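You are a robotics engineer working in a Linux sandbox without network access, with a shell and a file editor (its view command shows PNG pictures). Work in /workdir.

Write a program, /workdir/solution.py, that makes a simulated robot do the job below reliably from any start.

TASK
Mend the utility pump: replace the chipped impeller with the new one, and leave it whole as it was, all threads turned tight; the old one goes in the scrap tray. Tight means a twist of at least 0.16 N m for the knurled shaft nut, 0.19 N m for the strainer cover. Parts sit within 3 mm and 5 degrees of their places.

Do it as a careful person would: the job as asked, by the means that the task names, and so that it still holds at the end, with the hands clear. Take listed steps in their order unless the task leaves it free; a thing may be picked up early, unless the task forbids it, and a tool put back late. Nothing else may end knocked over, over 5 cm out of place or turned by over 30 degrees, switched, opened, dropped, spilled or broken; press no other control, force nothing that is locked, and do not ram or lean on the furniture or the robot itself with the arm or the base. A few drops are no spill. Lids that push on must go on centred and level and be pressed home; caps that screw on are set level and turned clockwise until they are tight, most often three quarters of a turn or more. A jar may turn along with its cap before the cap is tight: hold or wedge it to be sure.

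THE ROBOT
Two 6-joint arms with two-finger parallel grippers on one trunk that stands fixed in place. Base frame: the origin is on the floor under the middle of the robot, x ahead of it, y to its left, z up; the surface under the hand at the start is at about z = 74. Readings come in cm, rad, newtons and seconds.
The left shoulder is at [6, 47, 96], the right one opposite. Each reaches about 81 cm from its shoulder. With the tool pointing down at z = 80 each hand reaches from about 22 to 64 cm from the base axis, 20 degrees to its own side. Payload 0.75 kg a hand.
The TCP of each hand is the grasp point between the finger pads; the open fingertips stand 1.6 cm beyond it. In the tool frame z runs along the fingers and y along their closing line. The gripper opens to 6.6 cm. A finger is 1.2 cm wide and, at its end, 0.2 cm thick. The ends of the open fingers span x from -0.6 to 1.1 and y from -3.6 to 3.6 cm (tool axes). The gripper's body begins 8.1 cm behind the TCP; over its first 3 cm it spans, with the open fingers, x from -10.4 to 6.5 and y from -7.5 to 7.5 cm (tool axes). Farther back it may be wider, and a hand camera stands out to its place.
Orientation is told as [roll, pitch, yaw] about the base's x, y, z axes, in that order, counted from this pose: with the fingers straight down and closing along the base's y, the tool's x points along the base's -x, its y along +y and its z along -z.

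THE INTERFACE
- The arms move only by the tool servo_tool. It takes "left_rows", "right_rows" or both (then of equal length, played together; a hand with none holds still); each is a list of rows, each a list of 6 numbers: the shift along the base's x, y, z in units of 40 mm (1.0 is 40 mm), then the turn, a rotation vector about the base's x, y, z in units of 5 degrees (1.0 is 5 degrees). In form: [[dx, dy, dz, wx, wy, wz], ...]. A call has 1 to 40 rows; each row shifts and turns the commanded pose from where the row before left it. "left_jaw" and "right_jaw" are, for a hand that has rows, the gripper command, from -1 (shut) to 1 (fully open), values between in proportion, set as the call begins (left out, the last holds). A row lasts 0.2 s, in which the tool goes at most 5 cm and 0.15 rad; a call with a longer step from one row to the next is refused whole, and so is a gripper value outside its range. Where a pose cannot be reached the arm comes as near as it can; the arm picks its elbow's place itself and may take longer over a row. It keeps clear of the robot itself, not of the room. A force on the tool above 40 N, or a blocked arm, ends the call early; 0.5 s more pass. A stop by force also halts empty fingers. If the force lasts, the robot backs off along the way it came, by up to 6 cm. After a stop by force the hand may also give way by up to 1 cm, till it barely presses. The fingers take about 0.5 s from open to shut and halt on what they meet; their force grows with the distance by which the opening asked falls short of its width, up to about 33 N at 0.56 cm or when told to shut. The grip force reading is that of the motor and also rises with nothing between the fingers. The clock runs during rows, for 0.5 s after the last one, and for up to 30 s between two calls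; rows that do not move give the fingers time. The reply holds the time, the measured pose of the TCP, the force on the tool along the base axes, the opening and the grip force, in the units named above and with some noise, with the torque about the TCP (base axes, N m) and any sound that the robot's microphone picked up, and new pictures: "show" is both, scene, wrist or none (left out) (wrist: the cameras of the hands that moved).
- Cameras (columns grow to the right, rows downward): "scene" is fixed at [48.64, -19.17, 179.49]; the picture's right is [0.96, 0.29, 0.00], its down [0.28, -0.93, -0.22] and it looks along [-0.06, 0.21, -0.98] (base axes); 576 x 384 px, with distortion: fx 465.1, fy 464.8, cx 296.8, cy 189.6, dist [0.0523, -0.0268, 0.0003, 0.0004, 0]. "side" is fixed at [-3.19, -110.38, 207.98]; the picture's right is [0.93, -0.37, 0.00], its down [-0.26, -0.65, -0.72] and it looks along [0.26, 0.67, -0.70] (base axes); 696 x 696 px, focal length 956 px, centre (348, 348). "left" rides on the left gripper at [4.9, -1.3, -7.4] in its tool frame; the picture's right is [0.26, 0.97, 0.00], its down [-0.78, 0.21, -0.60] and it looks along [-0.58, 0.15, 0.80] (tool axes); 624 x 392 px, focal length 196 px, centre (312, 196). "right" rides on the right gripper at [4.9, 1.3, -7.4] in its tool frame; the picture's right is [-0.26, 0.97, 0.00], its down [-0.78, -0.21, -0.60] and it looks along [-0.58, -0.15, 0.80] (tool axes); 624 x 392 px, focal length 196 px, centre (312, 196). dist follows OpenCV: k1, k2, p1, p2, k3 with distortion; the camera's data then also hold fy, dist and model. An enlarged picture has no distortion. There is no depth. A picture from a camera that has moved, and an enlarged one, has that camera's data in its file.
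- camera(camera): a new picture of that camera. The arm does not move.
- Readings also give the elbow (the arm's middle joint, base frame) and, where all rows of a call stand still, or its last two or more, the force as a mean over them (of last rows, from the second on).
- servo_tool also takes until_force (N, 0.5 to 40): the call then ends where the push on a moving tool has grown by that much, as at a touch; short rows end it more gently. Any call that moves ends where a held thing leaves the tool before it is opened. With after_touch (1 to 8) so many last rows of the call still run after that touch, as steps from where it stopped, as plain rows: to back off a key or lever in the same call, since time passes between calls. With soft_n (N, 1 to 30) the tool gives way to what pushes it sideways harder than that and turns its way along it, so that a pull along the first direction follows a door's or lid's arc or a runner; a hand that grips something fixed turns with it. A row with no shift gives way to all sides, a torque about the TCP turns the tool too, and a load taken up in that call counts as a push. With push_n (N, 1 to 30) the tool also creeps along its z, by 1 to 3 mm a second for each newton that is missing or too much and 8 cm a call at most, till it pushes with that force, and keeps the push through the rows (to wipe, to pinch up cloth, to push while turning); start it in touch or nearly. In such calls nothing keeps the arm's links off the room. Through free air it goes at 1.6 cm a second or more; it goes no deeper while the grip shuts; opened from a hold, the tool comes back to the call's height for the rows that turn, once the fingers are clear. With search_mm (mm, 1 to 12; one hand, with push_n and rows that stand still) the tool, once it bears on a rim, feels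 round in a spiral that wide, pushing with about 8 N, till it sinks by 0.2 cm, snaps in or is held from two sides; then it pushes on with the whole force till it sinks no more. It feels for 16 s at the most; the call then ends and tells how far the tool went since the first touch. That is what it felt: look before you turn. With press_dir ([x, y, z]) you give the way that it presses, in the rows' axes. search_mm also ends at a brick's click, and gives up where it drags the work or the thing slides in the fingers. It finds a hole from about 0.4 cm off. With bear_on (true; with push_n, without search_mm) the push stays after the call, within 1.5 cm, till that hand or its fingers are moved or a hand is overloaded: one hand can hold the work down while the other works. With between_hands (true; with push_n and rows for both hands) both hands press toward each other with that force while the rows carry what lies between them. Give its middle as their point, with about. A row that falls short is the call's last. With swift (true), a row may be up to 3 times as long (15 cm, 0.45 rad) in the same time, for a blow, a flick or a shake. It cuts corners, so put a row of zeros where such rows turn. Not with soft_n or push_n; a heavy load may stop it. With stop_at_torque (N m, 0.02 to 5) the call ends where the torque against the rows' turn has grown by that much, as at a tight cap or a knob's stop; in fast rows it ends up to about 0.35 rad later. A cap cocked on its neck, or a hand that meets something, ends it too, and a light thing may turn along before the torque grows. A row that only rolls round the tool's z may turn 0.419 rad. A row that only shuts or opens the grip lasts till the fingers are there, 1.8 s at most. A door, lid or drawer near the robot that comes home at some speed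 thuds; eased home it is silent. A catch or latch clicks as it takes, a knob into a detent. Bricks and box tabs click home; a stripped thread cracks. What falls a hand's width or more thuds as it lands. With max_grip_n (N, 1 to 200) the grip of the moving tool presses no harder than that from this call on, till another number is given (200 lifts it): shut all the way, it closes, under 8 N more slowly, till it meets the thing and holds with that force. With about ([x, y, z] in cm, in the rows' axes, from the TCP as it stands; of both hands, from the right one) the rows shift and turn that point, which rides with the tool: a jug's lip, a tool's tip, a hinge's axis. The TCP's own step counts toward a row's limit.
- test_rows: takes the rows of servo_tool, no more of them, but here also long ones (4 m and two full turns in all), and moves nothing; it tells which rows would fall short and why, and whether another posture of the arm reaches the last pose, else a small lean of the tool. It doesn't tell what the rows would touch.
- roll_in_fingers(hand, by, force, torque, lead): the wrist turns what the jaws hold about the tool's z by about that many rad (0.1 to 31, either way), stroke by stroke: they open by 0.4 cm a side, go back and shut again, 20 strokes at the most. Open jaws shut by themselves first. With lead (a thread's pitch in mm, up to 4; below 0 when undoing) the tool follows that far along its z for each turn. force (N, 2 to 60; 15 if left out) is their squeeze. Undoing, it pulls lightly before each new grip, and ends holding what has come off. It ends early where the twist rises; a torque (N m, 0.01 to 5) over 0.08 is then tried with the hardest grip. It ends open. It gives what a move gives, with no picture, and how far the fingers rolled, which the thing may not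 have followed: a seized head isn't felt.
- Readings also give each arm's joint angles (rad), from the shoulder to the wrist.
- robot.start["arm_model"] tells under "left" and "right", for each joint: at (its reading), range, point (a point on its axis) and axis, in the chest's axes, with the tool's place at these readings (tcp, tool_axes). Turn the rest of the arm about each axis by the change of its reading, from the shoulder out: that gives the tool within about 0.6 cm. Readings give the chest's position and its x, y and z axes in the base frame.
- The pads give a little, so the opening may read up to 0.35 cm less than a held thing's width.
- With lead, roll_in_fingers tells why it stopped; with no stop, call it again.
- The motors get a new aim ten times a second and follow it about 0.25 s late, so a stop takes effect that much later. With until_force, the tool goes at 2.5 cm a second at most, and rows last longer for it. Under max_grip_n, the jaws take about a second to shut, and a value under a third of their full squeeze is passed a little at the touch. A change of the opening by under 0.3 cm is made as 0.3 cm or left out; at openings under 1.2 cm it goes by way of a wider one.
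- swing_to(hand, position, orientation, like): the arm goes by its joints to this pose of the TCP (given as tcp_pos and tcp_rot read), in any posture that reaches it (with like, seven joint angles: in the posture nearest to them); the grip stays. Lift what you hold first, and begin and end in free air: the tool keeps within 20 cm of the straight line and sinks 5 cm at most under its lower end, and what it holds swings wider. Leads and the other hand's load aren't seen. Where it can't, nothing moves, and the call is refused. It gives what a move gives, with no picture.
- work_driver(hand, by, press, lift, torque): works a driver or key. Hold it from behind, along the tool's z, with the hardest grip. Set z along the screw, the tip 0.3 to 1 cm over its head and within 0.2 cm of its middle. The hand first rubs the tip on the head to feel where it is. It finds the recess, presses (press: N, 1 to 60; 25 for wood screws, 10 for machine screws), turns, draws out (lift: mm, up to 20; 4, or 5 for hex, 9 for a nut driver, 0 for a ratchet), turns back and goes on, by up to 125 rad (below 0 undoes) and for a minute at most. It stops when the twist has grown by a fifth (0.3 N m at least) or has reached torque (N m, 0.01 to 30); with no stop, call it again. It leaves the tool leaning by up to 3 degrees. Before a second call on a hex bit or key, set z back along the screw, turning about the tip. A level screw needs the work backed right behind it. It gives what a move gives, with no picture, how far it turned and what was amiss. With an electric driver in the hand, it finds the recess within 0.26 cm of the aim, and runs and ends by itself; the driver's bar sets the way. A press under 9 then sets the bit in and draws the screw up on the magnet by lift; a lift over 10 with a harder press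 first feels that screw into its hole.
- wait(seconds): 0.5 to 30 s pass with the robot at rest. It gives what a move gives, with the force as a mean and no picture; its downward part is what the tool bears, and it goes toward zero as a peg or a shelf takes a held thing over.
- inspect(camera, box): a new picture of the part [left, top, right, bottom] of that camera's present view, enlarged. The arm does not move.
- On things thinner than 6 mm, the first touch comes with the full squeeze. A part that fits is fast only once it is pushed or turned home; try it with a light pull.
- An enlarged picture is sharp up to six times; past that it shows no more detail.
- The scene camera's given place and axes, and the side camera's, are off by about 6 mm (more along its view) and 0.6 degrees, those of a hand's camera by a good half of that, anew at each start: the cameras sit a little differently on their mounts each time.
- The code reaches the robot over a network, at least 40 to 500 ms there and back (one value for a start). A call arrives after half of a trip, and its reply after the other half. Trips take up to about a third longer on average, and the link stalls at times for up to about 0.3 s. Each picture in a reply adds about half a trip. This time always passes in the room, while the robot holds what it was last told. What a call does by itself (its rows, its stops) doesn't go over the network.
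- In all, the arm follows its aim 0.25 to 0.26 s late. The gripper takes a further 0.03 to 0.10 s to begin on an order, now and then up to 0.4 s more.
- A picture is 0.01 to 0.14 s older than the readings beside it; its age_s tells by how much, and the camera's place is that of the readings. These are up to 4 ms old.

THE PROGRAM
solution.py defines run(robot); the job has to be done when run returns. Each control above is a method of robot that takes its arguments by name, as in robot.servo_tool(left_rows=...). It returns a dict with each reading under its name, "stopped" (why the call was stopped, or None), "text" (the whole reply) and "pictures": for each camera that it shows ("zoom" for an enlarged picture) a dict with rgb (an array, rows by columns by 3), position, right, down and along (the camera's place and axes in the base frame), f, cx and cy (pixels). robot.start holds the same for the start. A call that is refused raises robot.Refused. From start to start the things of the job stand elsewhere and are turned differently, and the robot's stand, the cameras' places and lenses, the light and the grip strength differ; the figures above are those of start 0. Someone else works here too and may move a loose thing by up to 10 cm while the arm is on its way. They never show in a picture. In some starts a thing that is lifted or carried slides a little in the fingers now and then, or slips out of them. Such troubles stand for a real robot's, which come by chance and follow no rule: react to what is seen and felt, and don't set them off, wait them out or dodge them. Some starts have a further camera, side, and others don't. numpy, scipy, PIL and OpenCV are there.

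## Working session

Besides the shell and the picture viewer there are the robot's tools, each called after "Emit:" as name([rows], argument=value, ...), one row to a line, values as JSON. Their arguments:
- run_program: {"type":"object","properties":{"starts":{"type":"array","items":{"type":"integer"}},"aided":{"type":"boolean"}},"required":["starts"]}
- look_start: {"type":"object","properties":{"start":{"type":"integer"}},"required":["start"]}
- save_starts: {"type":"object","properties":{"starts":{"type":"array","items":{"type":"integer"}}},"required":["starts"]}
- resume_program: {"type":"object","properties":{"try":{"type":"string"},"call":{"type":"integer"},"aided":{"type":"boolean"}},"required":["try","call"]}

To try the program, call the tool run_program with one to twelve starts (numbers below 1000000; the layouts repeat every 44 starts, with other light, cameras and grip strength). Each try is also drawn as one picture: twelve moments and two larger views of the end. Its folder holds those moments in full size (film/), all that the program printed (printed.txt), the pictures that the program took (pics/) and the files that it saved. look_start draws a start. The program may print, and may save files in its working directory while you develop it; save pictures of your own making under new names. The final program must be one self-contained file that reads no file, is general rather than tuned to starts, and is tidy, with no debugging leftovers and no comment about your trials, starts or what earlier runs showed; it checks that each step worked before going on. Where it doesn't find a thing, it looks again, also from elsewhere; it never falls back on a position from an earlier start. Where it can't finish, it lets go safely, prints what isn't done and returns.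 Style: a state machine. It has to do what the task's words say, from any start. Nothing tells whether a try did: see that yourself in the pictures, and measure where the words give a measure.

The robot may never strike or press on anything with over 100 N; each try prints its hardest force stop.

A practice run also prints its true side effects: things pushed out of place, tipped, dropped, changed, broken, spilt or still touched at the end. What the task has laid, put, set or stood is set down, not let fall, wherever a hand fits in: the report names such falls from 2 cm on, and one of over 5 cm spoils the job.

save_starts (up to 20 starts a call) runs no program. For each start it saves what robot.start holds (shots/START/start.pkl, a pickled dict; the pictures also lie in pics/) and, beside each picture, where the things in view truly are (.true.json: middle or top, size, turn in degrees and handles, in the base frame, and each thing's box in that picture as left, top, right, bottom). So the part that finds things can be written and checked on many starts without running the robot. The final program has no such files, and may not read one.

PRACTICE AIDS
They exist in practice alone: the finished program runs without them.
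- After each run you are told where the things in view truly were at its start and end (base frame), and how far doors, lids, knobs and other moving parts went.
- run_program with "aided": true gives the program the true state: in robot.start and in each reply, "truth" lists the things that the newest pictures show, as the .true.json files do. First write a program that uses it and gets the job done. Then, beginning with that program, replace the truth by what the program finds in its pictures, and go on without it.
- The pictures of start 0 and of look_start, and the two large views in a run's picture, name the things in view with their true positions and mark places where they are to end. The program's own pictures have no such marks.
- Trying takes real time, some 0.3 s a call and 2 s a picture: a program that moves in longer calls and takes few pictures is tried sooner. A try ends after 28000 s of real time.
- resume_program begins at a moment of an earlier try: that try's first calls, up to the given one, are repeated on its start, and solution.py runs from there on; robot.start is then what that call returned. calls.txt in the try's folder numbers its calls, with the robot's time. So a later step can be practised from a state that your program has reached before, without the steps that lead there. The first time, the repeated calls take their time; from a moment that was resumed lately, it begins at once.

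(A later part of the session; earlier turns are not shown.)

```bash
cd /workdir && cat src/f_bench.py
```

```text
# ---------------------------------------------------------------- the bench: what is where, and moving things about

LEANS = np.array([0, 10, 20, 30, 38]) * DEG
TRUNK_RADIUS = 20.5
FITTERS = fit_thing, fit_tilted


class Bench:
    def __init__(self, robot):
        self.link = Link(robot)
        self.hands = [Hand(self.link, side) for side in ("left", "right")]
        self.cameras = [Camera(self.link, name) for name in ("scene", "side") if name in robot.start["pictures"]]
        self.worker = self.scrapper = None          # the hands that reach the pump and the tray
        self.board = self.pump = None
        self.mounted = {OLD, NUT, COVER}
        self.places = {}                            # where each loose thing was last seen
        self.uneven = []                            # spots of the board where nothing can be set down
        self.vanes = {}                             # how whole each pair of an impeller's vanes looks

    def holder(self, part):
        return next((hand for hand in self.hands if hand.load is part), None)

    def taker(self, part):
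        return self.scrapper if part is OLD else self.worker

    def height(self, pose):
        return pose.p[2] - self.pump.p[2]

    # ---- room to move

    def posts(self, but=None):
        """The pump and the loose things as upright posts."""
        x, y, z = self.pump.p
        posts = [(x, y, 7.2, BOARD_Z + 2.2), (x, y, 5.7, z + 0.4), (*self.pump([7, 0, 0])[:2], 2.2, z),
                 (x, y, COVER.radius, z + COVER.height) if COVER in self.mounted else (x, y, 3.6, z + SHAFT_TOP + 0.3)]
        return np.array(posts + [(*pose.p[:2], thing.radius, pose.p[2] + thing.height)
                                 for thing, pose in self.places.items()
                                 if thing is not but and thing not in self.mounted and not self.holder(thing)])

    def surroundings(self, part, foot):
        """The posts that count for a grasp at foot; beyond the board's far edge something tall may stand."""
        fence = [(*self.board([BOARD_HALF[0] + 500 + gap, 0, 0])[:2], 500, top) for gap, top in ((2, 80), (4.5, 86), (6.5, 102))]
        return np.r_[self.posts(part)[4 if foot[2] > self.pump.p[2] - 1 else 0:], fence]

    def merit(self, hand, tool, part, posts):
        """The least of the room round the open gripper, the wrist's room from the trunk and the reach to spare, up to 2 cm."""
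        berth = size(tool([0, 0, -hand.length])[:2]) - TRUNK_RADIUS
        return min(clearance(tool(gripper_points(part.gape)), posts), berth, hand.slack(tool) - 0.5, 2.0)

    def cleared(self, hand, poses, floor):
        """By how much these poses have to be raised to keep the hand clear of things and above a floor."""
        points = np.array([pose(hand.outline()) for pose in poses])
        rise = max(floor - points[..., 2].min(), 0.0)
        while clearance(points + UP * rise, self.posts()).min() < 2.0:
            rise += 0.5
        return rise

    def travel(self, hand, target, **options):
        """Goes up as far as needed, across and down."""
        here, stops = hand.pose, []
        if size((target.p - here.p)[:2]) > 1.5 or size(rotvec(target.R @ here.R.T)) > 10 * DEG:
            low = min(here.p[2], target.p[2])
            ends = [pose.raised(low - pose.p[2]) for pose in (here, target)]
            safe = low + 0.6 + self.cleared(hand, ends[:1] + hand.way(*ends, 3.0), BOARD_Z + COVER.height + 1.5)
            stops = [hand.eased(pose.raised(safe - pose.p[2]), spare=ROOMY) for pose in (here, target) if safe - pose.p[2] > 0.9]
        for stop in stops + [target]:
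            for _ in range(2):
                stopped = hand.go(stop, **options)
                hand.check_load()
                if stopped:
                    raise Setback(f"the {hand.name} hand was stopped on its way")
                if size(stop.p - hand.pose.p) < 1.4:
                    break

    def send_home(self, *hands):
        for hand in hands:
            if size(hand.pose.p - hand.home.p) > 5:
                self.travel(hand, hand.home)

    def bring(self, hand, target, **options):
        """Takes one hand to work, with the other out of its way."""
        self.send_home(*(other for other in self.hands if other is not hand))
        self.travel(hand, target, **options)

    def look_from(self, hand, point, R, distance=22.0):
        pose = hand.lookout(point, R, distance)
        pose = hand.eased(pose.raised(self.cleared(hand, [pose], BOARD_Z + 6)), spare=ROOMY)
        self.bring(hand, pose, opening=None if hand.load else 6.6)

    # ---- looking

    def support(self, view, thing, foot):
        """Where along the line of sight the thing stands: on the board or beside it."""
        face = foot + UP * thing.face
        on_board = np.all(np.abs(self.board.inv()(view.on_plane(face, BOARD_Z + thing.face))[:2]) < BOARD_HALF)
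        return view.on_plane(face, (BOARD_Z if on_board and thing is not TRAY else TABLE_Z) + thing.face) - UP * thing.face

    def look(self, camera, points):
        """A picture that holds these points, with what hides them marked: a load, and the pump if they lie below it."""
        view = camera.view(points)
        if camera in self.hands and camera.load:
            view.hide(camera.load.hull(camera.pose @ camera.grip, 0.2))
        if points[:, 2].min() < BOARD_Z + 5:
            view.hide(self.pump(np.r_[arc(FLANGE_RADIUS, 0, 16)[0], arc(4.0, -8, 16)[0], arc(OLD.radius, 2.5, 16)[0]]))
        return view

    def search(self, camera, thing, centre, half, fitter=fit_thing):
        """Looks for a thing on the level of centre and notes where it is; gives whether it was there."""
        view = self.look(camera, centre + lattice(half + thing.radius, half + thing.radius, *np.eye(3)[:2]))
        for foot in likely_places(view, thing, centre, half):
            guess = Pose(foot if foot[2] > BOARD_Z + 5 else self.support(view, thing, foot))
            if self.examine(camera, thing, guess, 3.0 if thing is TRAY else 0.3 + 0.3 * thing.radius, 1.5, fitter):
                return True
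        return False

    def examine(self, camera, thing, guess, doubt, depth=0.5, fitter=fit_thing):
        """Looks closely at a thing and notes where it is; gives whether it was there."""
        view = self.look(camera, thing.hull(guess, doubt + 0.4))
        fit = fitter(view, thing, guess, doubt, depth)
        if camera in self.cameras:              # from afar, a thing's size tells its distance poorly
            face = fit.pose([0, 0, thing.face])
            fit.pose = fit.pose.moved(view.on_plane(face, guess.p[2] + thing.face) - face)
        slid = doubt > 2 and np.any(fit.agree < 0.25 * fit.seen - 1)        # a box's fit may slide along two of its sides
        if fit.share < 0.52 or fit.count < (20 if doubt > 1 else 14) or slid or not is_like(view, thing, fit):
            return False
        if thing is NUT and self.is_impeller(fit.pose(NUT_MIDDLE)):
            return False
        self.note(thing, fit)
        return True

    def is_impeller(self, place):
        """Whether an impeller fills this place; its hub looks much like the nut."""
        feet = [self.pump([0, 0, OLD.seat])] + [self.places[part].p for part in (OLD, NEW) if part in self.places]
        posts = [(x, y, radius, z + top) for x, y, z in feet for radius, top in ((1.3, 2.5), (OLD.radius, 1.5))]
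        return clearance(place[None], np.array(posts)) < 0

    def note(self, thing, fit):
        pose = fit.pose if fit.pose.tilt > 5 * DEG else Pose(fit.pose.p, spin(fit.pose.yaw))
        if thing is NUT and pose.R[:, 2] @ self.places.get(NUT, pose).R[:, 2] < -0.5:
            pose = pose @ END_FOR_END
        self.places[thing] = pose
        if thing.shape is impeller_shape:
            self.vanes[thing] = (fit.agree[:6] / np.maximum(fit.seen[:6], 1)).reshape(2, 3).min(0)

    def lose(self, part, place):
        """Notes where a part that slipped out of the fingers will have come down."""
        if part not in self.mounted:
            on_pump = size((place - self.pump.p)[:2]) < FLANGE_RADIUS + 0.5 and place[2] > self.pump.p[2]
            self.places[part] = Pose([*place[:2], self.pump.p[2] + 1.5 if on_pump else BOARD_Z])

    def overlook(self, thing, centre):
        """Looks for a thing with the fixed cameras, ever wider, and then with the hands' from along the board."""
        self.send_home(*self.hands)
        for fitter, camera in itertools.product(FITTERS, self.cameras):
            if any(self.search(camera, thing, centre, half, fitter) for half in (15, 30, 60)):
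                return
        for y in (0, -20, 20, -40, 40):
            point = np.array([*self.board([0, y, 0])[:2], centre[2]])
            hand = min(self.hands, key=lambda hand: size(point - hand.shoulder))
            self.look_from(hand, point + UP * 8, spin(hand.heading(point)) @ DOWN)
            if any(self.search(hand, thing, point, 25, fitter) for fitter in FITTERS):
                return
        raise Setback(f"the {thing.name} is nowhere to be seen")

    def find(self, part):
        """Brings a hand over a loose part and sees where it now is: on the bench or on the pump, level or tilted."""
        for attempt in range(3):
            if attempt == 2:
                self.overlook(part, np.array([*self.places[part].p[:2], BOARD_Z]))
            _, hand, tool = self.own_grasp(part) if self.own_grasp(part)[0] > 0.6 else self.any_grasp(part)
            place = self.places[part].p
            self.look_from(hand, place, spin(hand.heading(place) + 1.6) @ DOWN if attempt == 1 else tool.R)
            hand.locate(self.board)
            levels = [(np.array([*place[:2], BOARD_Z]), 14)]
            if size((place - self.pump.p)[:2]) < 10:
                levels.insert(0 if place[2] > BOARD_Z + 5 else 1, (self.pump([0, 0, 1.5]), 6))
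            if any(self.search(hand, part, *level, fitter) for fitter in FITTERS for level in levels):
                return
        raise Setback(f"the {part.name} can't be seen from close by")

    def see_load(self, hand, view):
        """Measures how the load sits in the fingers, where it may have slid or pivoted; gives whether it was made out."""
        part, guess, pads = hand.load, hand.pose @ hand.grip, hand.pose(pad_point(hand.load))
        for doubt, step, least in ((0.6, 12.5, 0.4), (1.6, 20, 0.5)):
            starts = [guess.moved(rotation=hand.pose.R[:, 1] * k * step * DEG, pivot=pads) for k in (0, 1, -1, 2, -2)]
            fit = first_good((fit_thing(view, part, start, doubt, doubt, 6 * DEG) for start in starts), 0.62)
            if fit.share > least:
                hand.grip = hand.pose.inv() @ fit.pose
                return True
        hand.check_load(wait=True)
        return False

    def check_grip(self, hand):
        hand.check_load()
        return self.see_load(hand, hand.view(hand.load.hull(hand.pose @ hand.grip, 1.2)))

    def sight(self, part):
        """Measures the pump, and a part on it or in the hand above it, in one picture; gives the part's pose."""
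        hand = self.worker
        guess = hand.pose @ hand.grip if hand.load else self.places[part]
        view = hand.view(np.r_[self.pump(arc(FLANGE_RADIUS + 0.6, 0, 12)[0]), part.hull(guess, 0.8)])
        if hand.load:
            if not self.see_load(hand, view):
                raise Setback(f"the {part.name} can't be made out in the fingers")
            pose = hand.pose @ hand.grip
        else:
            fit = fit_thing(view, part, Pose(guess.p, spin(guess.yaw)), 0.7)
            if fit.share < 0.42:
                raise Setback(f"the {part.name} isn't to be seen on the pump")
            self.note(part, fit)
            pose = fit.pose
        view.hide(part.hull(pose, 0.1))
        fit = fit_pump(view, self.pump, 0.7)
        if fit.count < 20 or fit.share < 0.4:
            raise Setback("the pump's flange can't be made out")
        self.pump = Pose(fit.pose.p, spin(fit.pose.yaw))
        if part is NUT and not hand.load:       # its size tells its distance less well than the shaft's axis does
            ray, off = pose([0, 0, part.height]) - view.pose.p, self.pump.p - pose.p
            pose = self.places[part] = Pose(pose.p + ray * (off[:2] @ ray[:2]) / (ray[:2] @ ray[:2]))
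        return pose

    # ---- choosing grasps and spots

    def grasp_yaws(self, hand, part, pose):
        """The tool's yaws to choose from, each with its drawback.

        An impeller is taken by two whole vanes' tips, and a nut on its side from one end, best from its top.
        """
        heading = hand.heading(pose.p)
        if part.shape is impeller_shape:
            whole = self.vanes.get(part, np.ones(3))
            yaws = [(pose.yaw + (60 * k - 91) * DEG, whole.max() - whole[k % 3]) for k in range(6)]
        elif on_side(pose):
            top = np.arctan2(pose.R[1, 2], pose.R[0, 2])
            yaws = [(top + np.pi, 0), (top, 1.5)]
        else:
            yaws = [(heading + turned, 0) for turned in np.arange(-150, 151, 30) * DEG]
        turns = [(wrap(yaw - heading), flaw) for yaw, flaw in yaws]
        return [(heading + turned, 0.2 * abs(turned) + flaw) for turned, flaw in turns if abs(turned) < 2.7]

    def grasps(self, hand, part, pose, lean):
        """The tool's poses to choose from, each with its drawback.

        A toppled nut is taken by a leaning tool, which can then give it a quarter turn by leaning the other way.
        """
        yaws = self.grasp_yaws(hand, part, pose)
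        if pose.tilt < TOPPLED:
            tilt = swing(UP, pose.R[:, 2])
            return [(grasp_pose(part, pose.p, yaw, lean).moved(rotation=tilt, pivot=pose.p), drawback + lean) for yaw, drawback in yaws]
        foot = pose(NUT_MIDDLE) - UP * (part.radius if on_side(pose) else NUT_MIDDLE[2])
        return [(grasp_pose(part, foot, yaw, lean), drawback - lean) for yaw, drawback in yaws if lean > 15 * DEG]

    def best_grasp(self, part, pose, hands, leans):
        """The merit, hand and tool pose of the best way to take a part that stands at pose."""
        posts, options = self.surroundings(part, pose.p), [(-np.inf, -np.inf, None, None)]
        for hand, lean in itertools.product(hands, leans):
            for tool, drawback in self.grasps(hand, part, pose, lean):
                merit, slope = self.merit(hand, tool, part, posts), abs(tool.R[2, 1])
                drawback += 3 * slope + (merit < 0.6) + (hand is not self.taker(part))
                options.append((merit - drawback, merit, hand, tool))
        return max(options, key=lambda option: option[0])[1:]

    def tray_lean(self):
        """How far the tool has to lean to reach into the tray; some lean also keeps its body back from what stands there."""
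        hand, foot = self.scrapper, self.places[TRAY].p
        leans = np.arange(15, 41, 5) * DEG
        return next((lean for lean in leans if hand.slack(grasp_pose(OLD, foot, hand.heading(foot), lean)) > 2), leans[-1])

    def own_grasp(self, part, pose=None):
        """The best grasp with which the part can go straight to where it belongs."""
        leans = [0.0] if part.thread else LEANS if part is NEW else [self.tray_lean()]
        return self.best_grasp(part, pose or self.places[part], [self.taker(part)], leans)

    def any_grasp(self, part):
        return self.best_grasp(part, self.places[part], self.hands, LEANS)

    def free_spot(self, hand):
        """The foot and yaw at which to set the load down, so that it can be taken from there to where it belongs."""
        part, options = hand.load, []
        posts = self.surroundings(part, self.board.p)
        taken = np.r_[posts, [(*spot[:2], 3.8, 100) for spot in self.uneven]]
        end = np.sign(self.board.inv()(self.worker.shoulder)[1])
        for spot in lattice(24, 2, *np.eye(3)[:2]):
            foot = self.board(spot)
            room = clearance(foot[None], taken) - part.radius
            if np.any(np.abs(spot[:2]) > BOARD_HALF - max(part.radius + 0.6, 3.4)) or room < 1.0:
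                continue
            liking = 0.1 * min(room, 6) + (0.04 * min(end * spot[1], 20) - 0.03 * abs(spot[0] + 2) if part.thread else 0)
            for turned in np.arange(-120, 121, 30) * DEG:
                yaw = hand.load_yaw(hand.heading(foot) + turned)
                tool = hand.placing(foot, yaw)
                score = liking - 0.2 * abs(turned) - (7 + 3 * abs(turned)) * (tool @ hand.grip).tilt
                if hand.slack(tool) > 0.7:
                    options.append((score, min(clearance(tool(gripper_points(part.gape)), posts), 2.0), foot, yaw))
        best = (-np.inf, None, None)
        for score, merit, foot, yaw in sorted(options, key=lambda option: -option[0] - option[1]):
            if score + merit <= best[0]:
                break
            taking = self.own_grasp(part, Pose(foot, spin(yaw)))[0]
            if taking < 0.8 and hand is not self.taker(part):       # second best: the taker can move it on from there
                taking, score = self.best_grasp(part, Pose(foot, spin(yaw)), [self.taker(part)], LEANS)[0], score - 3
            merit = min(merit, taking)
            if merit > 0.8 and score + merit > best[0]:
                best = (score + merit, foot, yaw)
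        if best[1] is None:
            raise Setback(f"there is no room to set the {part.name} down")
        return best[1:]

    # ---- picking up and setting down

    def pick(self, hand, part, tool):
        """Takes a part that was just found, with about this tool pose, and lifts it a little."""
        if on_side(self.places[part]) and self.places[part].R[:2, 2] @ tool.R[:2, 2] > 0:
            self.places[part] = self.places[part] @ END_FOR_END         # the end that faces the hand will come up
        grip = tool.inv() @ self.places[part]
        period = part.period if part.shape is impeller_shape else 1e-9

        def target():
            turned = ((tool @ grip).inv() @ self.places[part]).yaw
            pose = self.places[part] @ Pose(R=spin(wrap(turned, period) - turned))
            return hand.eased(pose @ grip.inv(), pad_point(part))

        self.bring(hand, target().raised(4.5), opening=part.gape)
        hand.level(target())
        for above in (1.6, 0.0):
            if not any(self.examine(hand, part, self.places[part], 0.8, 0.5, fitter) for fitter in FITTERS):
                raise Setback(f"the {part.name} isn't where it was")
            hand.level(target(), 2 * DEG)
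            settled = hand.settle(target().raised(above), pad_point(part), along=0.5 if above else 0.18)
        if not (settled and hand.grab(part, self.places[part])):
            hand.let_go(part.gape, 5.0)
            raise Setback(f"the fingers didn't get the {part.name}")
        hand.rise(3.5)

    def set_down(self, hand, foot, yaw):
        """Lowers the load onto foot from above it, and lets go once it rests there."""
        part = hand.load
        self.travel(hand, hand.placing(foot + UP * 3.5, yaw))
        seen = self.check_grip(hand)
        target = hand.placing(foot, yaw)
        hand.level(target, 1.5 * DEG)
        first = part.radius * (np.sin((target @ hand.grip).tilt) if seen else 1)
        if hand.lower(foot, first + 0.3) > first + 0.9:
            self.uneven.append(foot)
            hand.rise(3.5)
            raise Setback(f"something is in the way of the {part.name}")
        pose = hand.pose @ hand.grip
        self.places[part] = pose if pose.tilt > TOPPLED else Pose([*pose.p[:2], foot[2]], spin(pose.yaw))
        hand.let_go(part.gape, 4.0)
```

```bash
cd /workdir && cat src/g_job.py
```

```text
# ---------------------------------------------------------------- the job

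class Job(Bench):
    """The actions of the states. Each returns when it has checked that its step is done, or raises Setback."""

    def __init__(self, robot):
        super().__init__(robot)
        self.hexagon = None         # the yaw of the shaft's hexagon on the pump
        self.setbacks = Counter()

    def survey(self, _):
        for hand in self.hands:
            hand.go(hand.home, opening=6.6)
        self.board = self._board()
        self.pump = self.board @ Pose(FLANGE)
        for hand in self.hands:
            self._acquaint(hand)
        self.overlook(COVER, self.pump.p)
        self.pump = Pose([*self.places[COVER].p[:2], self.pump.p[2]], self.pump.R)
        self.overlook(NEW, self.board.p)
        self.uneven = [self.places[NEW].p]
        self.overlook(TRAY, np.array([*self.board.p[:2], TABLE_Z]))
        self.scrapper = min(self.hands, key=lambda hand: size(self.places[TRAY].p - hand.shoulder))
        self.worker = max(self.hands, key=lambda hand: hand.slack(grasp_pose(COVER, self.pump.p, 0)) + 2 * (hand is self.scrapper))

    def _board(self):
        for camera in self.cameras:
            fit = find_board(camera.view())
            if fit.share > 0.6 and np.sum(fit.agree > 15) >= 3:
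                return fit.pose
        for hand in self.hands:
            hand.go(tool_pose([24, 0.25 * hand.shoulder[1], 108], 0))
            fit = find_board(hand.view())
            hand.go(hand.home)
            if fit.share > 0.4 and np.sum(fit.agree > 10) >= 3:
                return fit.pose
        raise Setback("the board is nowhere to be seen")

    def _acquaint(self, hand):
        """Finds where the hand's camera sits on it, and then where the hand truly is."""
        side, hand.lost = np.sign(hand.shoulder[1]), True
        for x, y, yaw in ((-10, 20, 0), (-8, 16, -0.5), (-12, 24, 0.5), (-6, 12, -1.0)):
            self.bring(hand, hand.eased(tool_pose(self.board([x, side * y, 26]), side * yaw)))
            if not hand.calibrated:
                hand.calibrate()
            if hand.locate(self.board) and hand.calibrated:
                return
        raise Setback(f"the {hand.name} hand can't get its bearings")

    def look_again(self):
        """Finds the board and both hands anew, in case one of them isn't where it was thought to be."""
        for hand in self.hands:
            if hand.load in self.mounted:
                hand.let_go(hand.load.gape, 3.0)
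        self.send_home(*self.hands)
        moved = self._board() @ self.board.inv()
        self.board, self.pump = moved @ self.board, moved @ self.pump
        self.places = {thing: pose if thing is TRAY else moved @ pose for thing, pose in self.places.items()}
        self.uneven = [moved(spot) for spot in self.uneven]
        for hand in self.hands:
            self._acquaint(hand)

    # ---- work on the pump

    def _come_over(self, part, yaw):
        """Brings the open hand over a part on the pump and looks at it."""
        hand = self.worker
        if hand.load:
            hand.let_go(part.gape)
        if part not in self.places:
            self.places[part] = self.pump @ Pose([0, 0, part.seat])
        hover = hand.eased(grasp_pose(part, self.places[part].p + UP * 3.5, yaw), pad_point(part))
        self.bring(hand, hover, opening=part.gape)
        hand.locate(self.board)
        hand.level(hover)
        self.sight(part)

    def _take_hold(self, part, yaw):
        """Grips a part on the pump from just above it; gives the height of its foot."""
        hand = self.worker
        for _ in range(3):
            pose = self.sight(part)
            target = hand.eased(grasp_pose(part, pose.p, yaw), pad_point(part), 1.1 if part.thread else 2.4)
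            hand.level(target, 2 * DEG)
            if hand.settle(target, pad_point(part), 0.12, 0.2) and hand.grab(part, pose):
                return self.height(pose)
            hand.let_go(part.gape)
        raise Setback(f"the fingers didn't get the {part.name} on the pump")

    def _wind_back(self, part, yaw):
        self.worker.let_go(part.gape)
        self.worker.roll_to(yaw, step=0.4)

    def _lift_off(self, part):
        hand = self.worker
        self.mounted.discard(part)
        hand.rise(SHAFT_TOP + 2.2 - self.height(hand.pose @ hand.grip), step=0.5)

    def _offer(self, part, yaw, first, touch, across):
        """Brings the load over the pump and lowers it until it rests; gives its pose in the pump's frame.

        At the height first it has to be within across cm of the axis; at the height touch it should come to rest.
        """
        hand = self.worker
        self.bring(hand, hand.placing(self.pump([0, 0, first + 3.2]), yaw))
        hand.locate(self.board)
        if not self._well_held(hand):
            raise Setback(f"the {part.name} has slid in the fingers")
        for _ in range(4):
            target = hand.placing(self.pump([0, 0, first + 2.7]), yaw)
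            hand.level(target)
            hand.settle(target, hand.grip.p, 0.25, 0.4)
            self.sight(part)
            hand.lower(self.pump([0, 0, first]), until=1.3)
            self.sight(part)
            hand.lower(self.pump([0, 0, first]), until=0.4)
            if size((hand.pose(hand.grip.p) - self.pump.p)[:2]) < across:
                break
        hand.lower(self.pump([0, 0, touch]), first - touch)
        pose = self.sight(part)
        return self.pump.inv() @ pose

    def _back_off(self, part, why):
        self._lift_off(part)
        raise Setback(f"the {part.name} {why}")

    def unscrew(self, part):
        hand, thread = self.worker, part.thread
        yaw = hand.heading(self.pump.p) - STROKE / 2
        rise = thread.lead * STROKE / (2 * np.pi)
        self._come_over(part, yaw)
        for _ in range(int((thread.mouth - part.seat) / rise) + 6):
            height = self._take_hold(part, yaw) + rise
            hand.roll(STROKE, rise)
            if height > thread.mouth - 0.18 and hand.opening > part.width - 0.3 and hand.comes_away():
                return self._lift_off(part)
            self.places[part] = self.places[part].raised(rise)
            self._wind_back(part, yaw)
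        raise Setback(f"the {part.name} doesn't come loose")

    def pull(self, part):
        """Works the tight impeller up its hexagon by turning it to and fro."""
        hand = self.worker
        self._come_over(part, hand.heading(self.pump.p))
        if self.hexagon is None:
            self.hexagon = self.places[part].yaw - self.pump.yaw
        yaw = min(self.grasp_yaws(hand, part, self.places[part]), key=lambda option: option[1])[0]
        hand.roll_to(yaw)
        height = self._take_hold(part, yaw)
        start = hand.pose.p[2]
        for k in range(20):
            hand.wiggle(min(5 + k / 3, 8))
            risen = hand.pose.p[2] - start
            self.places[part] = Pose(self.pump([0, 0, min(height + risen, HEX_TOP)]), self.places[part].R)
            if height + risen > HEX_TOP + 0.3 and self.height(self.sight(part)) > HEX_TOP + 0.15:
                return self._lift_off(part)
            if hand.opening < part.width - 0.25:
                break
        raise Setback(f"the {part.name} still sits on the shaft")

    def slip_on(self, part):
        """Threads the impeller over the shaft and starts it on the hexagon."""
        hand = self.worker
        yaw = hand.load_yaw(hand.heading(self.pump.p))
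        yaw += wrap(self.pump.yaw + self.hexagon - yaw, part.period)
        if self._offer(part, yaw, SHAFT_TOP, HEX_TOP, 0.2).p[2] > HEX_TOP + 0.6:
            self._back_off(part, "rests on the shaft")
        for k in range(8):
            hand.wiggle(-5 - k / 2)
            pose = self.sight(part)
            if self.height(pose) < HEX_TOP - 0.3:
                self.mounted.add(part)
                self.places[part] = pose
                return
        self._back_off(part, "doesn't go onto the hexagon")

    def press_home(self, part):
        hand = self.worker
        if not hand.load:
            self._come_over(part, hand.split(hand.pose)[0])
            yaw = min(self.grasp_yaws(hand, part, self.places[part]), key=lambda option: option[1])[0]
            hand.roll_to(yaw)
            self._take_hold(part, yaw)
        height = HEX_TOP
        for k in range(10):
            hand.wiggle(-min(8 + 1.5 * k, 18))
            before, height = height, self.height(self.sight(part))
            if height < part.seat + 0.15 and before - height < 0.07 or hand.opening < part.width - 0.2:
                break
        self.places[part] = Pose(self.pump([0, 0, part.seat]), spin(self.pump.yaw + self.hexagon))
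        hand.nudge(UP * 0.5)
        for _ in range(6):
            askew = self._askew(self.sight(part))
            if abs(askew) < 1.0 * DEG:
                break
            hand.nudge(rotation=-UP * np.clip(askew, -3 * DEG, 3 * DEG))
        hand.let_go(part.gape, 3.0)
        pose = self.sight(part)
        if self.height(pose) > part.seat + 0.17 or abs(self._askew(pose)) > 2.5 * DEG:
            raise Setback(f"the {part.name} isn't home yet")

    def _askew(self, impeller):
        """How far the impeller is turned in its play on the hexagon, allowing for the nut to drag it clockwise a little."""
        return wrap(impeller.yaw - self.pump.yaw - self.hexagon - 1.5 * DEG, NEW.period)

    def start_thread(self, part):
        """Sets the part on its thread, gives it a first turn and tries it with a light pull."""
        hand, thread = self.worker, part.thread
        yaw = hand.heading(self.pump.p) + STROKE / 2
        pose = self._offer(part, hand.load_yaw(yaw), thread.rim, thread.mouth, 0.6 * thread.play)
        if part is NUT and pose.p[2] < thread.mouth - 0.5:
            self._lift_off(part)
            self.park(part)
            self.places[part] = self.places[part] @ END_FOR_END
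            raise Setback(f"the {part.name} meets no thread: it is the wrong way up")
        if size(pose.p[:2]) > thread.play or pose.p[2] > thread.mouth + 0.3 or pose.tilt > 5 * DEG:
            self._back_off(part, "doesn't enter its thread")
        start = hand.split(hand.pose)[0]
        if hand.roll_to(yaw - STROKE, step=0.2, push_n=3, stop_at_torque=0.15):
            hand.check_load()
            hand.roll_to(start)
            if hand.comes_away():
                self._back_off(part, "binds on its thread")
        elif hand.comes_away():
            self._back_off(part, "hasn't caught its thread")
        self.mounted.add(part)
        self.places[part] = Pose(self.pump([0, 0, thread.mouth - 0.8 * thread.lead]))
        self._wind_back(part, yaw)

    def tighten(self, part):
        hand, thread = self.worker, part.thread
        yaw = hand.heading(self.pump.p) + STROKE / 2
        rise = thread.lead * STROKE / (2 * np.pi)
        self._come_over(part, yaw)
        stopped = False
        for _ in range(int((thread.mouth - part.seat) / rise) + 8):
            friction = self._wrist_friction() if stopped else None
            left = self._take_hold(part, yaw - 10 * DEG * bool(stopped)) - part.seat
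            if stopped and left < 0.2 and self._snug(part, friction):
                return hand.let_go(part.gape, 3.0)
            step = 0.14 if left > 0.25 else 0.09
            angle = min(hand.split(hand.pose)[0] - yaw + STROKE, (ROWS - 0.5) * step)       # one call, one baseline for the torque
            stopped = hand.roll(-angle, -rise * angle / STROKE, step, rest=0, stop_at_torque=0.1)
            stopped = stopped or left < 0.04 or hand.opening < part.width - 0.2
            self._wind_back(part, yaw)
        raise Setback(f"the {part.name} doesn't get tight")

    def _wrist_friction(self):
        """The torque reading of the empty hand while it turns in small steps."""
        return np.mean([self.worker.twist_step() for _ in range(5)][1:])

    def _snug(self, part, friction):
        """Turns on in small steps until the twist is felt to be enough; False if it doesn't rise that far.

        The readings are noisy: the fewer of them there are, the further they have to lie above the mark.
        The pads slip over the knurl's corners and bite on its flats, so a falling twist is no reason to stop.
        """
        twists = []
        for k in range(25):
            twists.append(self.worker.twist_step() - friction)
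            if any(np.mean(twists[-n:]) > part.thread.twist + 0.2 / n for n in range(1, len(twists) + 1)):
                return True
            if k >= 11 and np.mean(twists[-12:]) < 0.05:
                break
        return False

    # ---- carrying

    def park(self, part):
        """Leaves the part standing free on the board, where the hand that needs it next can take it."""
        if not self.holder(part):
            self.find(part)
            if self.own_grasp(part)[0] > 0.6 and self.places[part].p[2] < BOARD_Z + 5:
                return
            merit, hand, tool = self.any_grasp(part)
            if merit < -0.2:
                raise Setback(f"no hand can get at the {part.name}")
            self.pick(hand, part, tool)
        hand = self.holder(part)
        foot, yaw = self.free_spot(hand)
        self.travel(hand, hand.placing(foot + UP * 12, yaw))
        hand.locate(self.board)
        self.set_down(hand, foot, yaw)

    def fetch(self, part):
        """Has the part in the hand that is to put it in place, in a grip that will do for that."""
        hand = self.taker(part)
        if not self.holder(part):
            self.find(part)
            merit, _, tool = self.own_grasp(part)
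            if merit > 0.6:
                self.pick(hand, part, tool)
        if hand.load is not part or not self._well_held(hand):
            raise Setback(f"the {part.name} has to be taken anew")

    def _well_held(self, hand):
        part = hand.load
        if not self.check_grip(hand):
            return False
        pad = hand.grip.inv()(pad_point(part)) - UP * part.pinch
        if part is OLD:
            foot = self.places[TRAY].p
            return pad[2] > -0.9 and (hand.placing(foot, hand.load_yaw(hand.heading(foot))) @ hand.grip).tilt < 12 * DEG
        straight = -hand.grip.R[2, 2] > np.cos((7 if part.thread else 40) * DEG)
        return straight and size(pad[:2]) < 0.5 and abs(pad[2]) < 0.55 and abs(hand.opening - part.width) < 0.2

    def _over(self, point):
        hand = self.scrapper
        return hand.placing(point, hand.load_yaw(hand.heading(point)))

    def _gate(self):
        """A point from which the way to the tray leads straight away from the shoulder."""
        shoulder = self.scrapper.shoulder
        return np.array([*(shoulder + 30 * unit((self.places[TRAY].p - shoulder) * [1, 1, 0]))[:2], BOARD_Z + 10])

    def scrap(self, part):
        hand = self.scrapper
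        for again in (False, True):
            if again:
                self.travel(hand, self._over(self._gate()))
                self.overlook(TRAY, self.places[TRAY].p)
            self.bring(hand, self._over(self._gate()))
            self.look_from(hand, self.places[TRAY].p, self._over(self.places[TRAY].p).R, 30.0)
            if self.search(hand, TRAY, self.places[TRAY].p, 13):
                break
        else:
            raise Setback("the scrap tray can't be seen from close by")
        self.travel(hand, self._over(self.places[TRAY]([0, 0, TRAY.height + 4])))
        if not self.examine(hand, TRAY, self.places[TRAY], 1.0):
            raise Setback("the scrap tray isn't where it was")
        floor = self.places[TRAY]([0, 0, TRAY_FLOOR])
        self.set_down(hand, floor, hand.load_yaw(hand.heading(floor)))

    def check_tray(self, part):
        hand, floor = self.scrapper, self.places[TRAY]([0, 0, TRAY_FLOOR])
        if self.holder(part) or size((self.places[part].p - floor)[:2]) > 12:
            raise Setback(f"the {part.name} hasn't got to the tray")
        self.look_from(hand, floor, hand.pose.R)
        self.examine(hand, TRAY, self.places[TRAY], 1.0)
        seen = self.examine(hand, part, self.places[part], 1.2) or self.search(hand, part, floor, 8, fit_tilted)
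        self.travel(hand, tool_pose(self._gate() + UP * 10, hand.heading(floor)))
        place = self.places[TRAY].inv()(self.places[part].p)
        if not seen or np.abs(place[:2]).max() > 4.2 or place[2] > TRAY.height - 0.5:
            raise Setback(f"the {part.name} isn't seen in the tray")

    def withdraw(self, _):
        self.send_home(*self.hands)

    def give_up(self):
        """Sets down what a hand still holds, on a free spot or else right below it, and clears both hands."""
        for hand, attempt in itertools.product(self.hands, range(4)):
            try:
                if hand.load and hand.load not in self.mounted:
                    if attempt < 2:
                        self.park(hand.load)
                    else:
                        hand.lower(np.array([*hand.pose(hand.grip.p)[:2], TABLE_Z]), 18)
                if hand.load:
                    hand.let_go(hand.load.gape, 5.0)
                if self.pump:
                    self.send_home(hand)
            except Exception as setback:
                print(f"While giving up: {setback}.")


STATES = {
    # state:            action, its part, the next state, the state after a setback
    "survey":           (Job.survey, None, "unscrew cover", "survey"),
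    "unscrew cover":    (Job.unscrew, COVER, "park cover", "unscrew cover"),
    "park cover":       (Job.park, COVER, "unscrew nut", "park cover"),
    "unscrew nut":      (Job.unscrew, NUT, "park nut", "unscrew nut"),
    "park nut":         (Job.park, NUT, "pull old", "park nut"),
    "pull old":         (Job.pull, OLD, "pass old on", "pull old"),
    "pass old on":      (Job.park, OLD, "fetch old", "pass old on"),
    "fetch old":        (Job.fetch, OLD, "scrap old", "pass old on"),
    "scrap old":        (Job.scrap, OLD, "check tray", "check tray"),
    "check tray":       (Job.check_tray, OLD, "fetch new", "fetch old"),
    "fetch new":        (Job.fetch, NEW, "slip new on", "re-lay new"),
    "re-lay new":       (Job.park, NEW, "fetch new", "re-lay new"),
    "slip new on":      (Job.slip_on, NEW, "press new home", "fetch new"),
    "press new home":   (Job.press_home, NEW, "fetch nut", "press new home"),
    "fetch nut":        (Job.fetch, NUT, "start nut", "re-lay nut"),
    "re-lay nut":       (Job.park, NUT, "fetch nut", "re-lay nut"),
    "start nut":        (Job.start_thread, NUT, "tighten nut", "fetch nut"),
    "tighten nut":      (Job.tighten, NUT, "fetch cover", "tighten nut"),
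    "fetch cover":      (Job.fetch, COVER, "start cover", "re-lay cover"),
    "re-lay cover":     (Job.park, COVER, "fetch cover", "re-lay cover"),
    "start cover":      (Job.start_thread, COVER, "tighten cover", "fetch cover"),
    "tighten cover":    (Job.tighten, COVER, "withdraw", "tighten cover"),
    "withdraw":         (Job.withdraw, None, "done", "withdraw"),
}
PATIENCE = 8            # setbacks in one state


def step(job, state):
    """Runs one state and gives the next."""
    action, part, after, instead = STATES[state]
    try:
        if job.setbacks[state] in (3, 6) and state != "survey":
            job.look_again()
        action(job, part)
    except Exception as setback:        # a refused call or any other fault counts as a setback, too
        print(f"{state}: {setback}.")
        job.setbacks[state] += 1
        if isinstance(setback, Dropped):
            job.lose(setback.part, setback.place)
        if action in (Job.unscrew, Job.pull) and part not in job.mounted:
            return after
        return instead if job.setbacks[state] < PATIENCE else "give up"
    return after


def run(robot):
    job, state = Job(robot), "survey"
    while state not in ("done", "give up"):
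        last, state = state, step(job, state)
    if state == "done":
        print("The new impeller is in, nut and cover are tight, and the old impeller lies in the scrap tray.")
        return
    job.give_up()
    undone = []
    while last != "withdraw":
        undone.append(last)
        last = STATES[last][2]
    print("Not done:", ", ".join(undone or ["withdraw"]) + ".")
```

```bash
cd /workdir && cat src/a_geom.py src/c_shapes.py
```

```text
import itertools
import re
from collections import Counter
from dataclasses import dataclass

import cv2
import numpy as np
from scipy.spatial.transform import Rotation

UP = np.array([0.0, 0.0, 1.0])
DOWN = np.diag([-1.0, 1.0, -1.0])           # tool axes with the fingers straight down
DEG = np.pi / 180


# ---------------------------------------------------------------- geometry

def turn(vector):
    return Rotation.from_rotvec(vector).as_matrix()


def spin(angle):
    return turn(UP * angle)


def rotvec(R):
    return Rotation.from_matrix(R).as_rotvec()


def unit(v):
    return v / np.linalg.norm(v, axis=-1, keepdims=True)


def size(v):
    return float(np.linalg.norm(v))


def wrap(angle, period=2 * np.pi):
    return (angle + period / 2) % period - period / 2


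def swing(a, b):
    """The rotation vector that takes direction a to direction b by the shortest way."""
    axis = np.cross(a, b)
    return axis / max(size(axis), 1e-12) * np.arctan2(size(axis), a @ b)


class Pose:
    """A place p and axes R; a @ b chains poses, pose(points) maps points."""

    def __init__(self, p=(0, 0, 0), R=np.eye(3)):
        self.p, self.R = np.array(p, float), np.array(R, float)

    def __matmul__(self, other):
        return Pose(self(other.p), self.R @ other.R)

    def __call__(self, points):
        return np.asarray(points, float) @ self.R.T + self.p

    def inv(self):
        return Pose(-self.R.T @ self.p, self.R.T)

    def moved(self, shift=(0, 0, 0), rotation=(0, 0, 0), pivot=None):
        Q = turn(np.array(rotation, float))
        pivot = self.p if pivot is None else pivot
        return Pose(pivot + Q @ (self.p - pivot) + shift, Q @ self.R)

    def raised(self, dz):
        return self.moved(UP * dz)

    @property
    def yaw(self):
        return float(np.arctan2(self.R[1, 0] - self.R[0, 1], self.R[0, 0] + self.R[1, 1]))

    @property
    def tilt(self):
        return float(np.arccos(np.clip(self.R[2, 2], -1, 1)))


# ---------------------------------------------------------------- the things, in cm

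TABLE_Z = 74.0
BOARD_Z = 75.4
BOARD_HALF = np.array([11.5, 27.0])
FLANGE = np.array([2.0, 0.0, 11.8])         # the middle of the pump's flange, from the middle of the board's top
FLANGE_RADIUS = 5.49
HEX_TOP, SHAFT_TOP = 2.05, 3.3              # above the flange
TRAY_FLOOR = 0.4
NUT_MIDDLE = np.array([0.0, 0.0, 0.77])
END_FOR_END = Pose(2 * NUT_MIDDLE, DOWN)    # the nut looks the same that way up, but doesn't take the thread
TOPPLED = 60 * DEG                          # a nut tilted further than this lies on its side
FINGER_TIP = 1.6


def box_outline(eye, half, bottom, top, n, *looks):
    """The outline of a box: the lower edges of the sides that face the eye, the upper edges of the others."""
    corners = half * np.array([[1, -1], [1, 1], [-1, 1], [-1, -1]])
    groups = []
    for a, b in zip(corners, np.roll(corners, -1, 0)):
        outward = (a + b) / 2
        z = bottom if (eye[:2] - outward) @ outward > 0 else top
        groups.append(Edges(*line([*a, z], [*b, z], n), *looks))
    return groups


def board_shape(eye):
    return box_outline(eye, BOARD_HALF, TABLE_Z - BOARD_Z, 0.0, 50, "warm", 1, 0.012, True)


def tray_shape(eye):
    return box_outline(eye, np.array([6.0, 6.0]), 0.0, 2.6, 20, "red", 1, 0.08)


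def pump_shape(eye):
    """The dark flange and its four bright screws."""
    return [Edges(*arc(FLANGE_RADIUS, 0, 96), "shade", -1, 0.12),
            Edges(*all_round(4, arc(0.286, 0.24, 8, centre=(3.352, 3.352))), "shade", 1, 0.1)]


def cover_shape(eye):
    """The ring of slots, where the knob doesn't hide it, and the knob's top."""
    z, a, b, w = 4.35, 2.6, 3.79, 0.12
    points, tangents = all_round(24, line([a + 0.2, -w, z], [b - 0.1, -w, z], 2), line([b, -w, z], [b, w, z], 1),
                                 line([b - 0.1, w, z], [a + 0.2, w, z], 2), line([a, w, z], [a, -w, z], 1))
    past_knob = points + (eye - points) * (6.2 - z) / (eye[2] - z)
    seen = np.hypot(*past_knob[:, :2].T) > 2.1
    return [Edges(points[seen], tangents[seen], "shade", -1, 0.06), Edges(*arc(2.05, 6.2, 36))]


def nut_shape(eye):
    """The top face, the mouth of the bore and the near side of the foot; seen from the side, the outline."""
    if eye[2] < NUT_MIDDLE[2] - 0.01:
        return [Edges(END_FOR_END(edges.points), edges.tangents @ END_FOR_END.R.T) for edges in nut_shape(END_FOR_END(eye))]
    near = np.arctan2(eye[1], eye[0])
    if eye[2] > 0.4 * size(eye[:2]):
        return [Edges(*arc(1.085, 1.37, 48)), Edges(*arc(0.513, 1.37, 24)), Edges(*arc(0.432, 1.28, 24)),
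                Edges(*arc(1.09, 0.17, 20, near, 0.8))]
    ends = [arc(1.1, z, 36, near + np.pi * faces_eye, 1.4) for z, faces_eye in ((0.17, False), (1.37, eye[2] > 1.37))]
    sides = [line(point + UP * 0.25, point + UP * 1.29, 18) for point in arc(1.1, 0, 2, near)[0]]
    return [Edges(*part) for part in ends + sides]


def impeller_shape(eye):
    """The tops of the six vanes, one by one, then the rim, the hub and its hexagonal bore."""
    turns = [spin((12 + 60 * k) * DEG) for k in range(6)]
    vanes = [Edges(*joined([line(Q @ [1.1, y, 1.33], Q @ [2.65, y, 1.33], 7) for y in (-0.784, -0.568)])) for Q in turns]
    return vanes + [Edges(*arc(2.7, 0.33, 60)), Edges(*arc(1.1, 1.48, 30)),
                    Edges(*all_round(6, line([0.28, 0.617, 1.48], [-0.28, 0.617, 1.48], 5)))]


def finger_shape(opening):
    """The outline of both fingertips in the tool's frame, as the hand's camera sees it."""
    def shape(eye):
        groups = []
        for s in (-1, 1):
            near, far = (np.array([x, 0.04 + s * opening / 2, FINGER_TIP]) for x in (0.82, -0.18))
            outer = near + [0, s * 0.15, 0]
            path = [outer + 1.2 * np.array([0.195, s * 0.46, -1]), outer, near, far, far + [-0.33, s * 0.085, -1]][::s]
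            sides = [line(a, b, 16) for a, b in zip(path, path[1:]) if size(a - b) > 0.5]
            groups.append(Edges(*joined(sides), "light", -1, 8))
        return groups
    return shape


def finger_hulls(opening):
    """The corners of a hull round each finger, in the tool's frame."""
    sections = [(FINGER_TIP + 0.05, -0.22, 0.87, 0.02, 0.2), (-4.0, -2.0, 2.1, 0.4, 3.2), (-7.0, -2.8, 2.1, 0.4, 3.8)]
    return [[(x, s * (opening / 2 + y), z) for z, x0, x1, y0, y1 in sections for x in (x0, x1) for y in (y0, y1)]
            for s in (-1, 1)]


@dataclass(eq=False)
class Thread:
    lead: float         # cm a turn
    mouth: float        # height of the part's foot above the flange where the thread begins
    rim: float          # the same where it rests on top instead of entering
    play: float         # how far off the axis it may be and still enter
    twist: float        # N m that count as tight


@dataclass(eq=False)
class Thing:
    """A loose thing. Its frame lies in the middle of its foot."""
    name: str
    shape: object
    radius: float
    height: float
    period: float       # its looks repeat after this turn; 0 for a round thing
    rings: tuple        # radius, half width, height and way (1 round, -1 spokewise) of the edges that give it away
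    channel: str        # where its colour stands out, and at which height
    face: float
    width: float = 0    # the opening that holds it, and the one to come down with
    gape: float = 0
    pinch: float = 0    # the height at which the pads take it, and how far from the tool's axis
    ahead: float = 0
    seat: float = 0     # height of its foot above the flange when it is home
    thread: Thread = None

    def hull(self, pose, margin=0.0):
        return pose(np.concatenate([arc(self.radius + margin, z, 12)[0] for z in (0, min(self.height, self.face + 0.6))]))


def on_side(pose):
    return TOPPLED < pose.tilt < np.pi - TOPPLED


IMPELLER_RINGS = (2.7, 0.16, 0.33, 1), (0.66, 0.14, 1.48, 1)
COVER = Thing("strainer cover", cover_shape, 4.2, 6.2, 15 * DEG, ((3.2, 0.6, 4.35, -1),), None, 4.35,
              4.12, 5.8, 5.3, 0.05, 0.0, Thread(0.4, 0.6, 1.0, 0.35, 0.19))
NUT = Thing("shaft nut", nut_shape, 1.13, 1.35, 0, ((1.09, 0.13, 1.35, 1), (0.47, 0.13, 1.35, 1)), "yellow", 0.95,
            2.12, 3.6, 1.0, 0.1, 2.3, Thread(0.125, 3.1, SHAFT_TOP, 0.2, 0.16))
OLD = Thing("chipped impeller", impeller_shape, 2.85, 1.3, 60 * DEG, IMPELLER_RINGS, "red", 0.7, 5.48, 6.6, 0.95, 0.3, 1.0)
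NEW = Thing("new impeller", impeller_shape, 2.85, 1.3, 60 * DEG, IMPELLER_RINGS, "yellow", 0.7, 5.48, 6.6, 0.95, 0.3, 1.0)
TRAY = Thing("scrap tray", tray_shape, 6.5, 2.6, 90 * DEG, (), "red", 1.5)


# ---------------------------------------------------------------- finding things in pictures

def offsets(radius, step):
    """The places of a filter's cells, as complex numbers in cm."""
    s = step * np.arange(-int(radius / step), int(radius / step) + 1)
    return s[:, None] + 1j * s[None, :]


def filtered(values, kernel):
    return cv2.filter2D(values.astype(np.float32), -1, (kernel / np.abs(kernel).sum()).astype(np.float32))


def blob_map(view, thing, centre, half, step):
    """By how much a disc at each place is higher in the thing's channel than nearly all of what lies round it."""
    values, shown = view.top_down(thing.channel, centre + UP * thing.face, half, step)
    radius = thing.radius
    d = offsets(1.9 * radius + 0.6, step)
    around = [filtered(values * shown, np.abs(d - (1.4 * radius + 0.4) * np.exp(1j * a)) < 0.4 * radius)
              for a in np.arange(8) * np.pi / 4]
    return filtered(values * shown, np.abs(d) < 0.85 * radius) - np.maximum(np.sort(around, axis=0)[-2], 0)


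def ring_map(view, thing, centre, half, step):
    """How well the edges round each place run like the thing's rings."""
    scores = []
    for radius, width, z, way in thing.rings:
        values, shown = view.top_down("colour", centre + UP * z, half, step)
        gx, gy = np.gradient(values, step, axis=(0, 1))
        stripes = shown * ((gx + 1j * gy) ** 2).mean(-1) / ((gx * gx + gy * gy).mean(-1) + 0.06)
        d = offsets(radius + width, step)
        ring = way * np.exp(2j * np.angle(d)) * (np.abs(np.abs(d) - radius) < width)
        scores.append((filtered(stripes.real, ring.real) + filtered(stripes.imag, ring.imag)) * 2 / np.pi)
    return (np.min(scores, axis=0) + np.mean(scores, axis=0)) / 2


def likely_places(view, thing, centre, half):
    """Where on the level of centre, and within half cm of it, the thing's foot may stand; the likeliest first."""
    places = []
    cues = [(ring_map, 0.12, 0.2)] * bool(thing.rings) + [(blob_map, max(0.2, thing.radius / 8), 0.04)] * bool(thing.channel)
    for cue, step, least in cues:
        score = cue(view, thing, centre, half + thing.radius, step)
        grid = level_grid(centre, half + thing.radius, step)
        score[np.abs(grid - centre).max(-1) > half] = 0
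        for _ in range(3):
            if score.max() > least:
                peak = grid[np.unravel_index(score.argmax(), score.shape)]
                score[np.linalg.norm(grid - peak, axis=-1) < 1.5 * thing.radius] = 0
                places += [peak] * all(size(peak - place) > 0.5 for place in places)
    return places


def fit_thing(view, thing, guess, doubt, depth=0.5, tilt=2 * DEG):
    """The thing's best fit within about doubt cm of the guess; a poor one is sought again more finely."""
    fit = fit_near(view, thing, guess, doubt, depth, tilt)
    if fit.share < 0.62:
        fit = max(fit, fit_near(view, thing, Pose(fit.pose.p, guess.R), doubt / 2, depth, tilt), key=lambda fit: fit.count)
    return fit


def first_good(fits, share):
    """The best of these fits, as soon as so great a share of its edges agrees with the picture."""
    best = None
    for fit in fits:
        best = fit if best is None or fit.count > best.count else best
        if best.share > share:
            break
    return best


def fit_tilted(view, thing, guess, doubt, depth):
    """The best fit of a thing that may lie tilted any way, or on its side if it is the nut."""
    rounds = [(1e-3, 1), (16 * DEG, 6), (32 * DEG, 10)] + [(90 * DEG, 16)] * (thing is NUT)
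    starts = [guess.moved(rotation=tilt, pivot=guess([0, 0, thing.face])) for angle, n in rounds for tilt in arc(angle, 0, n)[0]]
    return first_good((fit_near(view, thing, start, doubt, depth, 10 * DEG) for start in starts), 0.75)


def search_shifts(view, middle, radius, doubt, depth):
    """The shifts to try for a thing of this radius, across the line of sight and along it, and their gap in pixels."""
    scale, ray = view.scale(middle), middle - view.pose.p
    step = max(doubt / 7, 0.7 / scale)
    shifts = lattice(doubt, step, *view.pose.R.T[:2])[:, None] + lattice(depth, step * size(ray) / radius, unit(ray))
    return shifts.reshape(-1, 3), max(1.5, 0.7 * step * scale)


def fit_near(view, thing, guess, doubt, depth, tilt):
    middle = guess([0, 0, thing.face])
    shifts, gap = search_shifts(view, middle, thing.radius, doubt, depth)
    yaws = np.arange(-0.5, 0.5, 1 / 15) * thing.period if thing.period else [0.0]
    starts = best_poses(view, thing.shape, guess, shifts, [guess.R[:, 2] * yaw for yaw in yaws], gap, middle, keep=4)
    fits = [fit_edges(view, thing.shape, start, [doubt, doubt, depth, tilt, tilt, 0.3], [7, 5, 3, 2, 2], start, middle,
                      grain=max(1.0, round(view.scale(middle) / 40, 1))) for start in starts]
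    return max(fits, key=lambda fit: fit.count)


def is_like(view, thing, fit):
    """Tells apart things of like shape: the two impellers, the tray from the board's corner, the nut from much else."""
    u = view.pixels(fit.pose(arc(0.67 * thing.radius, 0.4, 40)[0]))
    red, yellow = (view.sample(name, u) for name in ("red", "yellow"))
    if thing is NUT:        # lying level, its top may mirror the light
        level = abs(fit.pose.R[2, 2]) > np.cos(8 * DEG)
        return fit.share > 0.6 if level else fit.share > 0.68 and np.percentile(yellow, 75) > 0.58
    if thing.shape is impeller_shape:
        return (np.median(red) < 0.33 * np.median(yellow)) == (thing is NEW)
    return thing is not TRAY or np.percentile(red, 70) > 0.2


def fit_pump(view, guess, doubt):
    shifts, gap = search_shifts(view, guess.p, FLANGE_RADIUS, doubt, 0.6)
    start, = best_poses(view, pump_shape, guess, shifts, [np.zeros(3)], gap)
    return fit_edges(view, pump_shape, start, [doubt, doubt, 0.4, 0.3 * DEG, 0.3 * DEG, 3 * DEG], [7, 5, 3, 2, 2], guess)


def find_board(view):
    """The board's fit in a picture of the whole bench."""
    bench = np.array([42.0, 0.0, BOARD_Z]), 70, 1.0
    values, grid = view.top_down("warm", *bench)[0], level_grid(*bench)
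    maps = {}
    for yaw in np.arange(-45, 46, 5) * DEG:
        d = offsets(36, 1.0) * np.exp(-1j * yaw)
        out = np.maximum(np.abs(d.real) - BOARD_HALF[0], np.abs(d.imag) - BOARD_HALF[1])
        inner, outer = np.abs(out + 2) < 2, np.abs(out - 2) < 2
        maps[yaw] = filtered(values, inner / inner.sum() - outer / outer.sum())[40:-40, 30:-30]
    yaw = max(maps, key=lambda yaw: maps[yaw].max())
    guess = Pose(grid[40:-40, 30:-30][np.unravel_index(maps[yaw].argmax(), maps[yaw].shape)], spin(yaw))
    return fit_edges(view, board_shape, guess, [3, 3, 0.01, 1e-4, 1e-4, 0.1], [10, 6, 4, 3, 3], noise=1.0)


def fit_board(view, board, pivot, lost):
    """Where the board seems to be in a hand's view; lost means that the hand's error isn't known yet."""
    sigma = [1.5] * 3 + [4 * DEG] * 3 if lost else [0.6] * 3 + [1.2 * DEG] * 3
    guesses = [board]
    if lost:
        turns = lattice(10 * DEG, 2 * DEG, *np.eye(3))
        guesses = best_poses(view, board_shape, board, [np.zeros(3)], turns, 5, view.pose.p, keep=4)
    fits = [fit_edges(view, board_shape, guess, sigma, [12, 8, 5, 3, 2, 2], board, pivot, 0.35) for guess in guesses]
    return max(fits, key=lambda fit: fit.count)


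def nominal_mount(side):
    s = 1 if side == "left" else -1
    axes = [[s * 0.257, 0.9665, 0], [-0.775, s * 0.2055, -0.5975], [-0.577, s * 0.153, 0.802]]
    return Pose([4.86, -s * 1.28, -7.4], turn(rotvec(np.array(axes).T)))


def find_mount(picture, side, opening):
    """The pose of a hand's camera in the tool's frame, from where it sees the fingertips; None if it doesn't."""
    mount = nominal_mount(side)
    view, shape = View(picture, mount), finger_shape(opening)
    k = view.f[0] / 200
    guess, = best_poses(view, shape, Pose(), lattice(1.08, 0.12, *mount.R.T), [np.zeros(3)], 1.5 * k)
    fit = fit_edges(view, shape, guess, [0.4] * 3 + [0.35 * DEG] * 3, [4 * k, 3 * k, 1.5 * k, k, 2], Pose(), mount.p, 0.7)
    return fit.pose.inv() @ mount if np.all(fit.agree > 0.6 * fit.seen) else None
```

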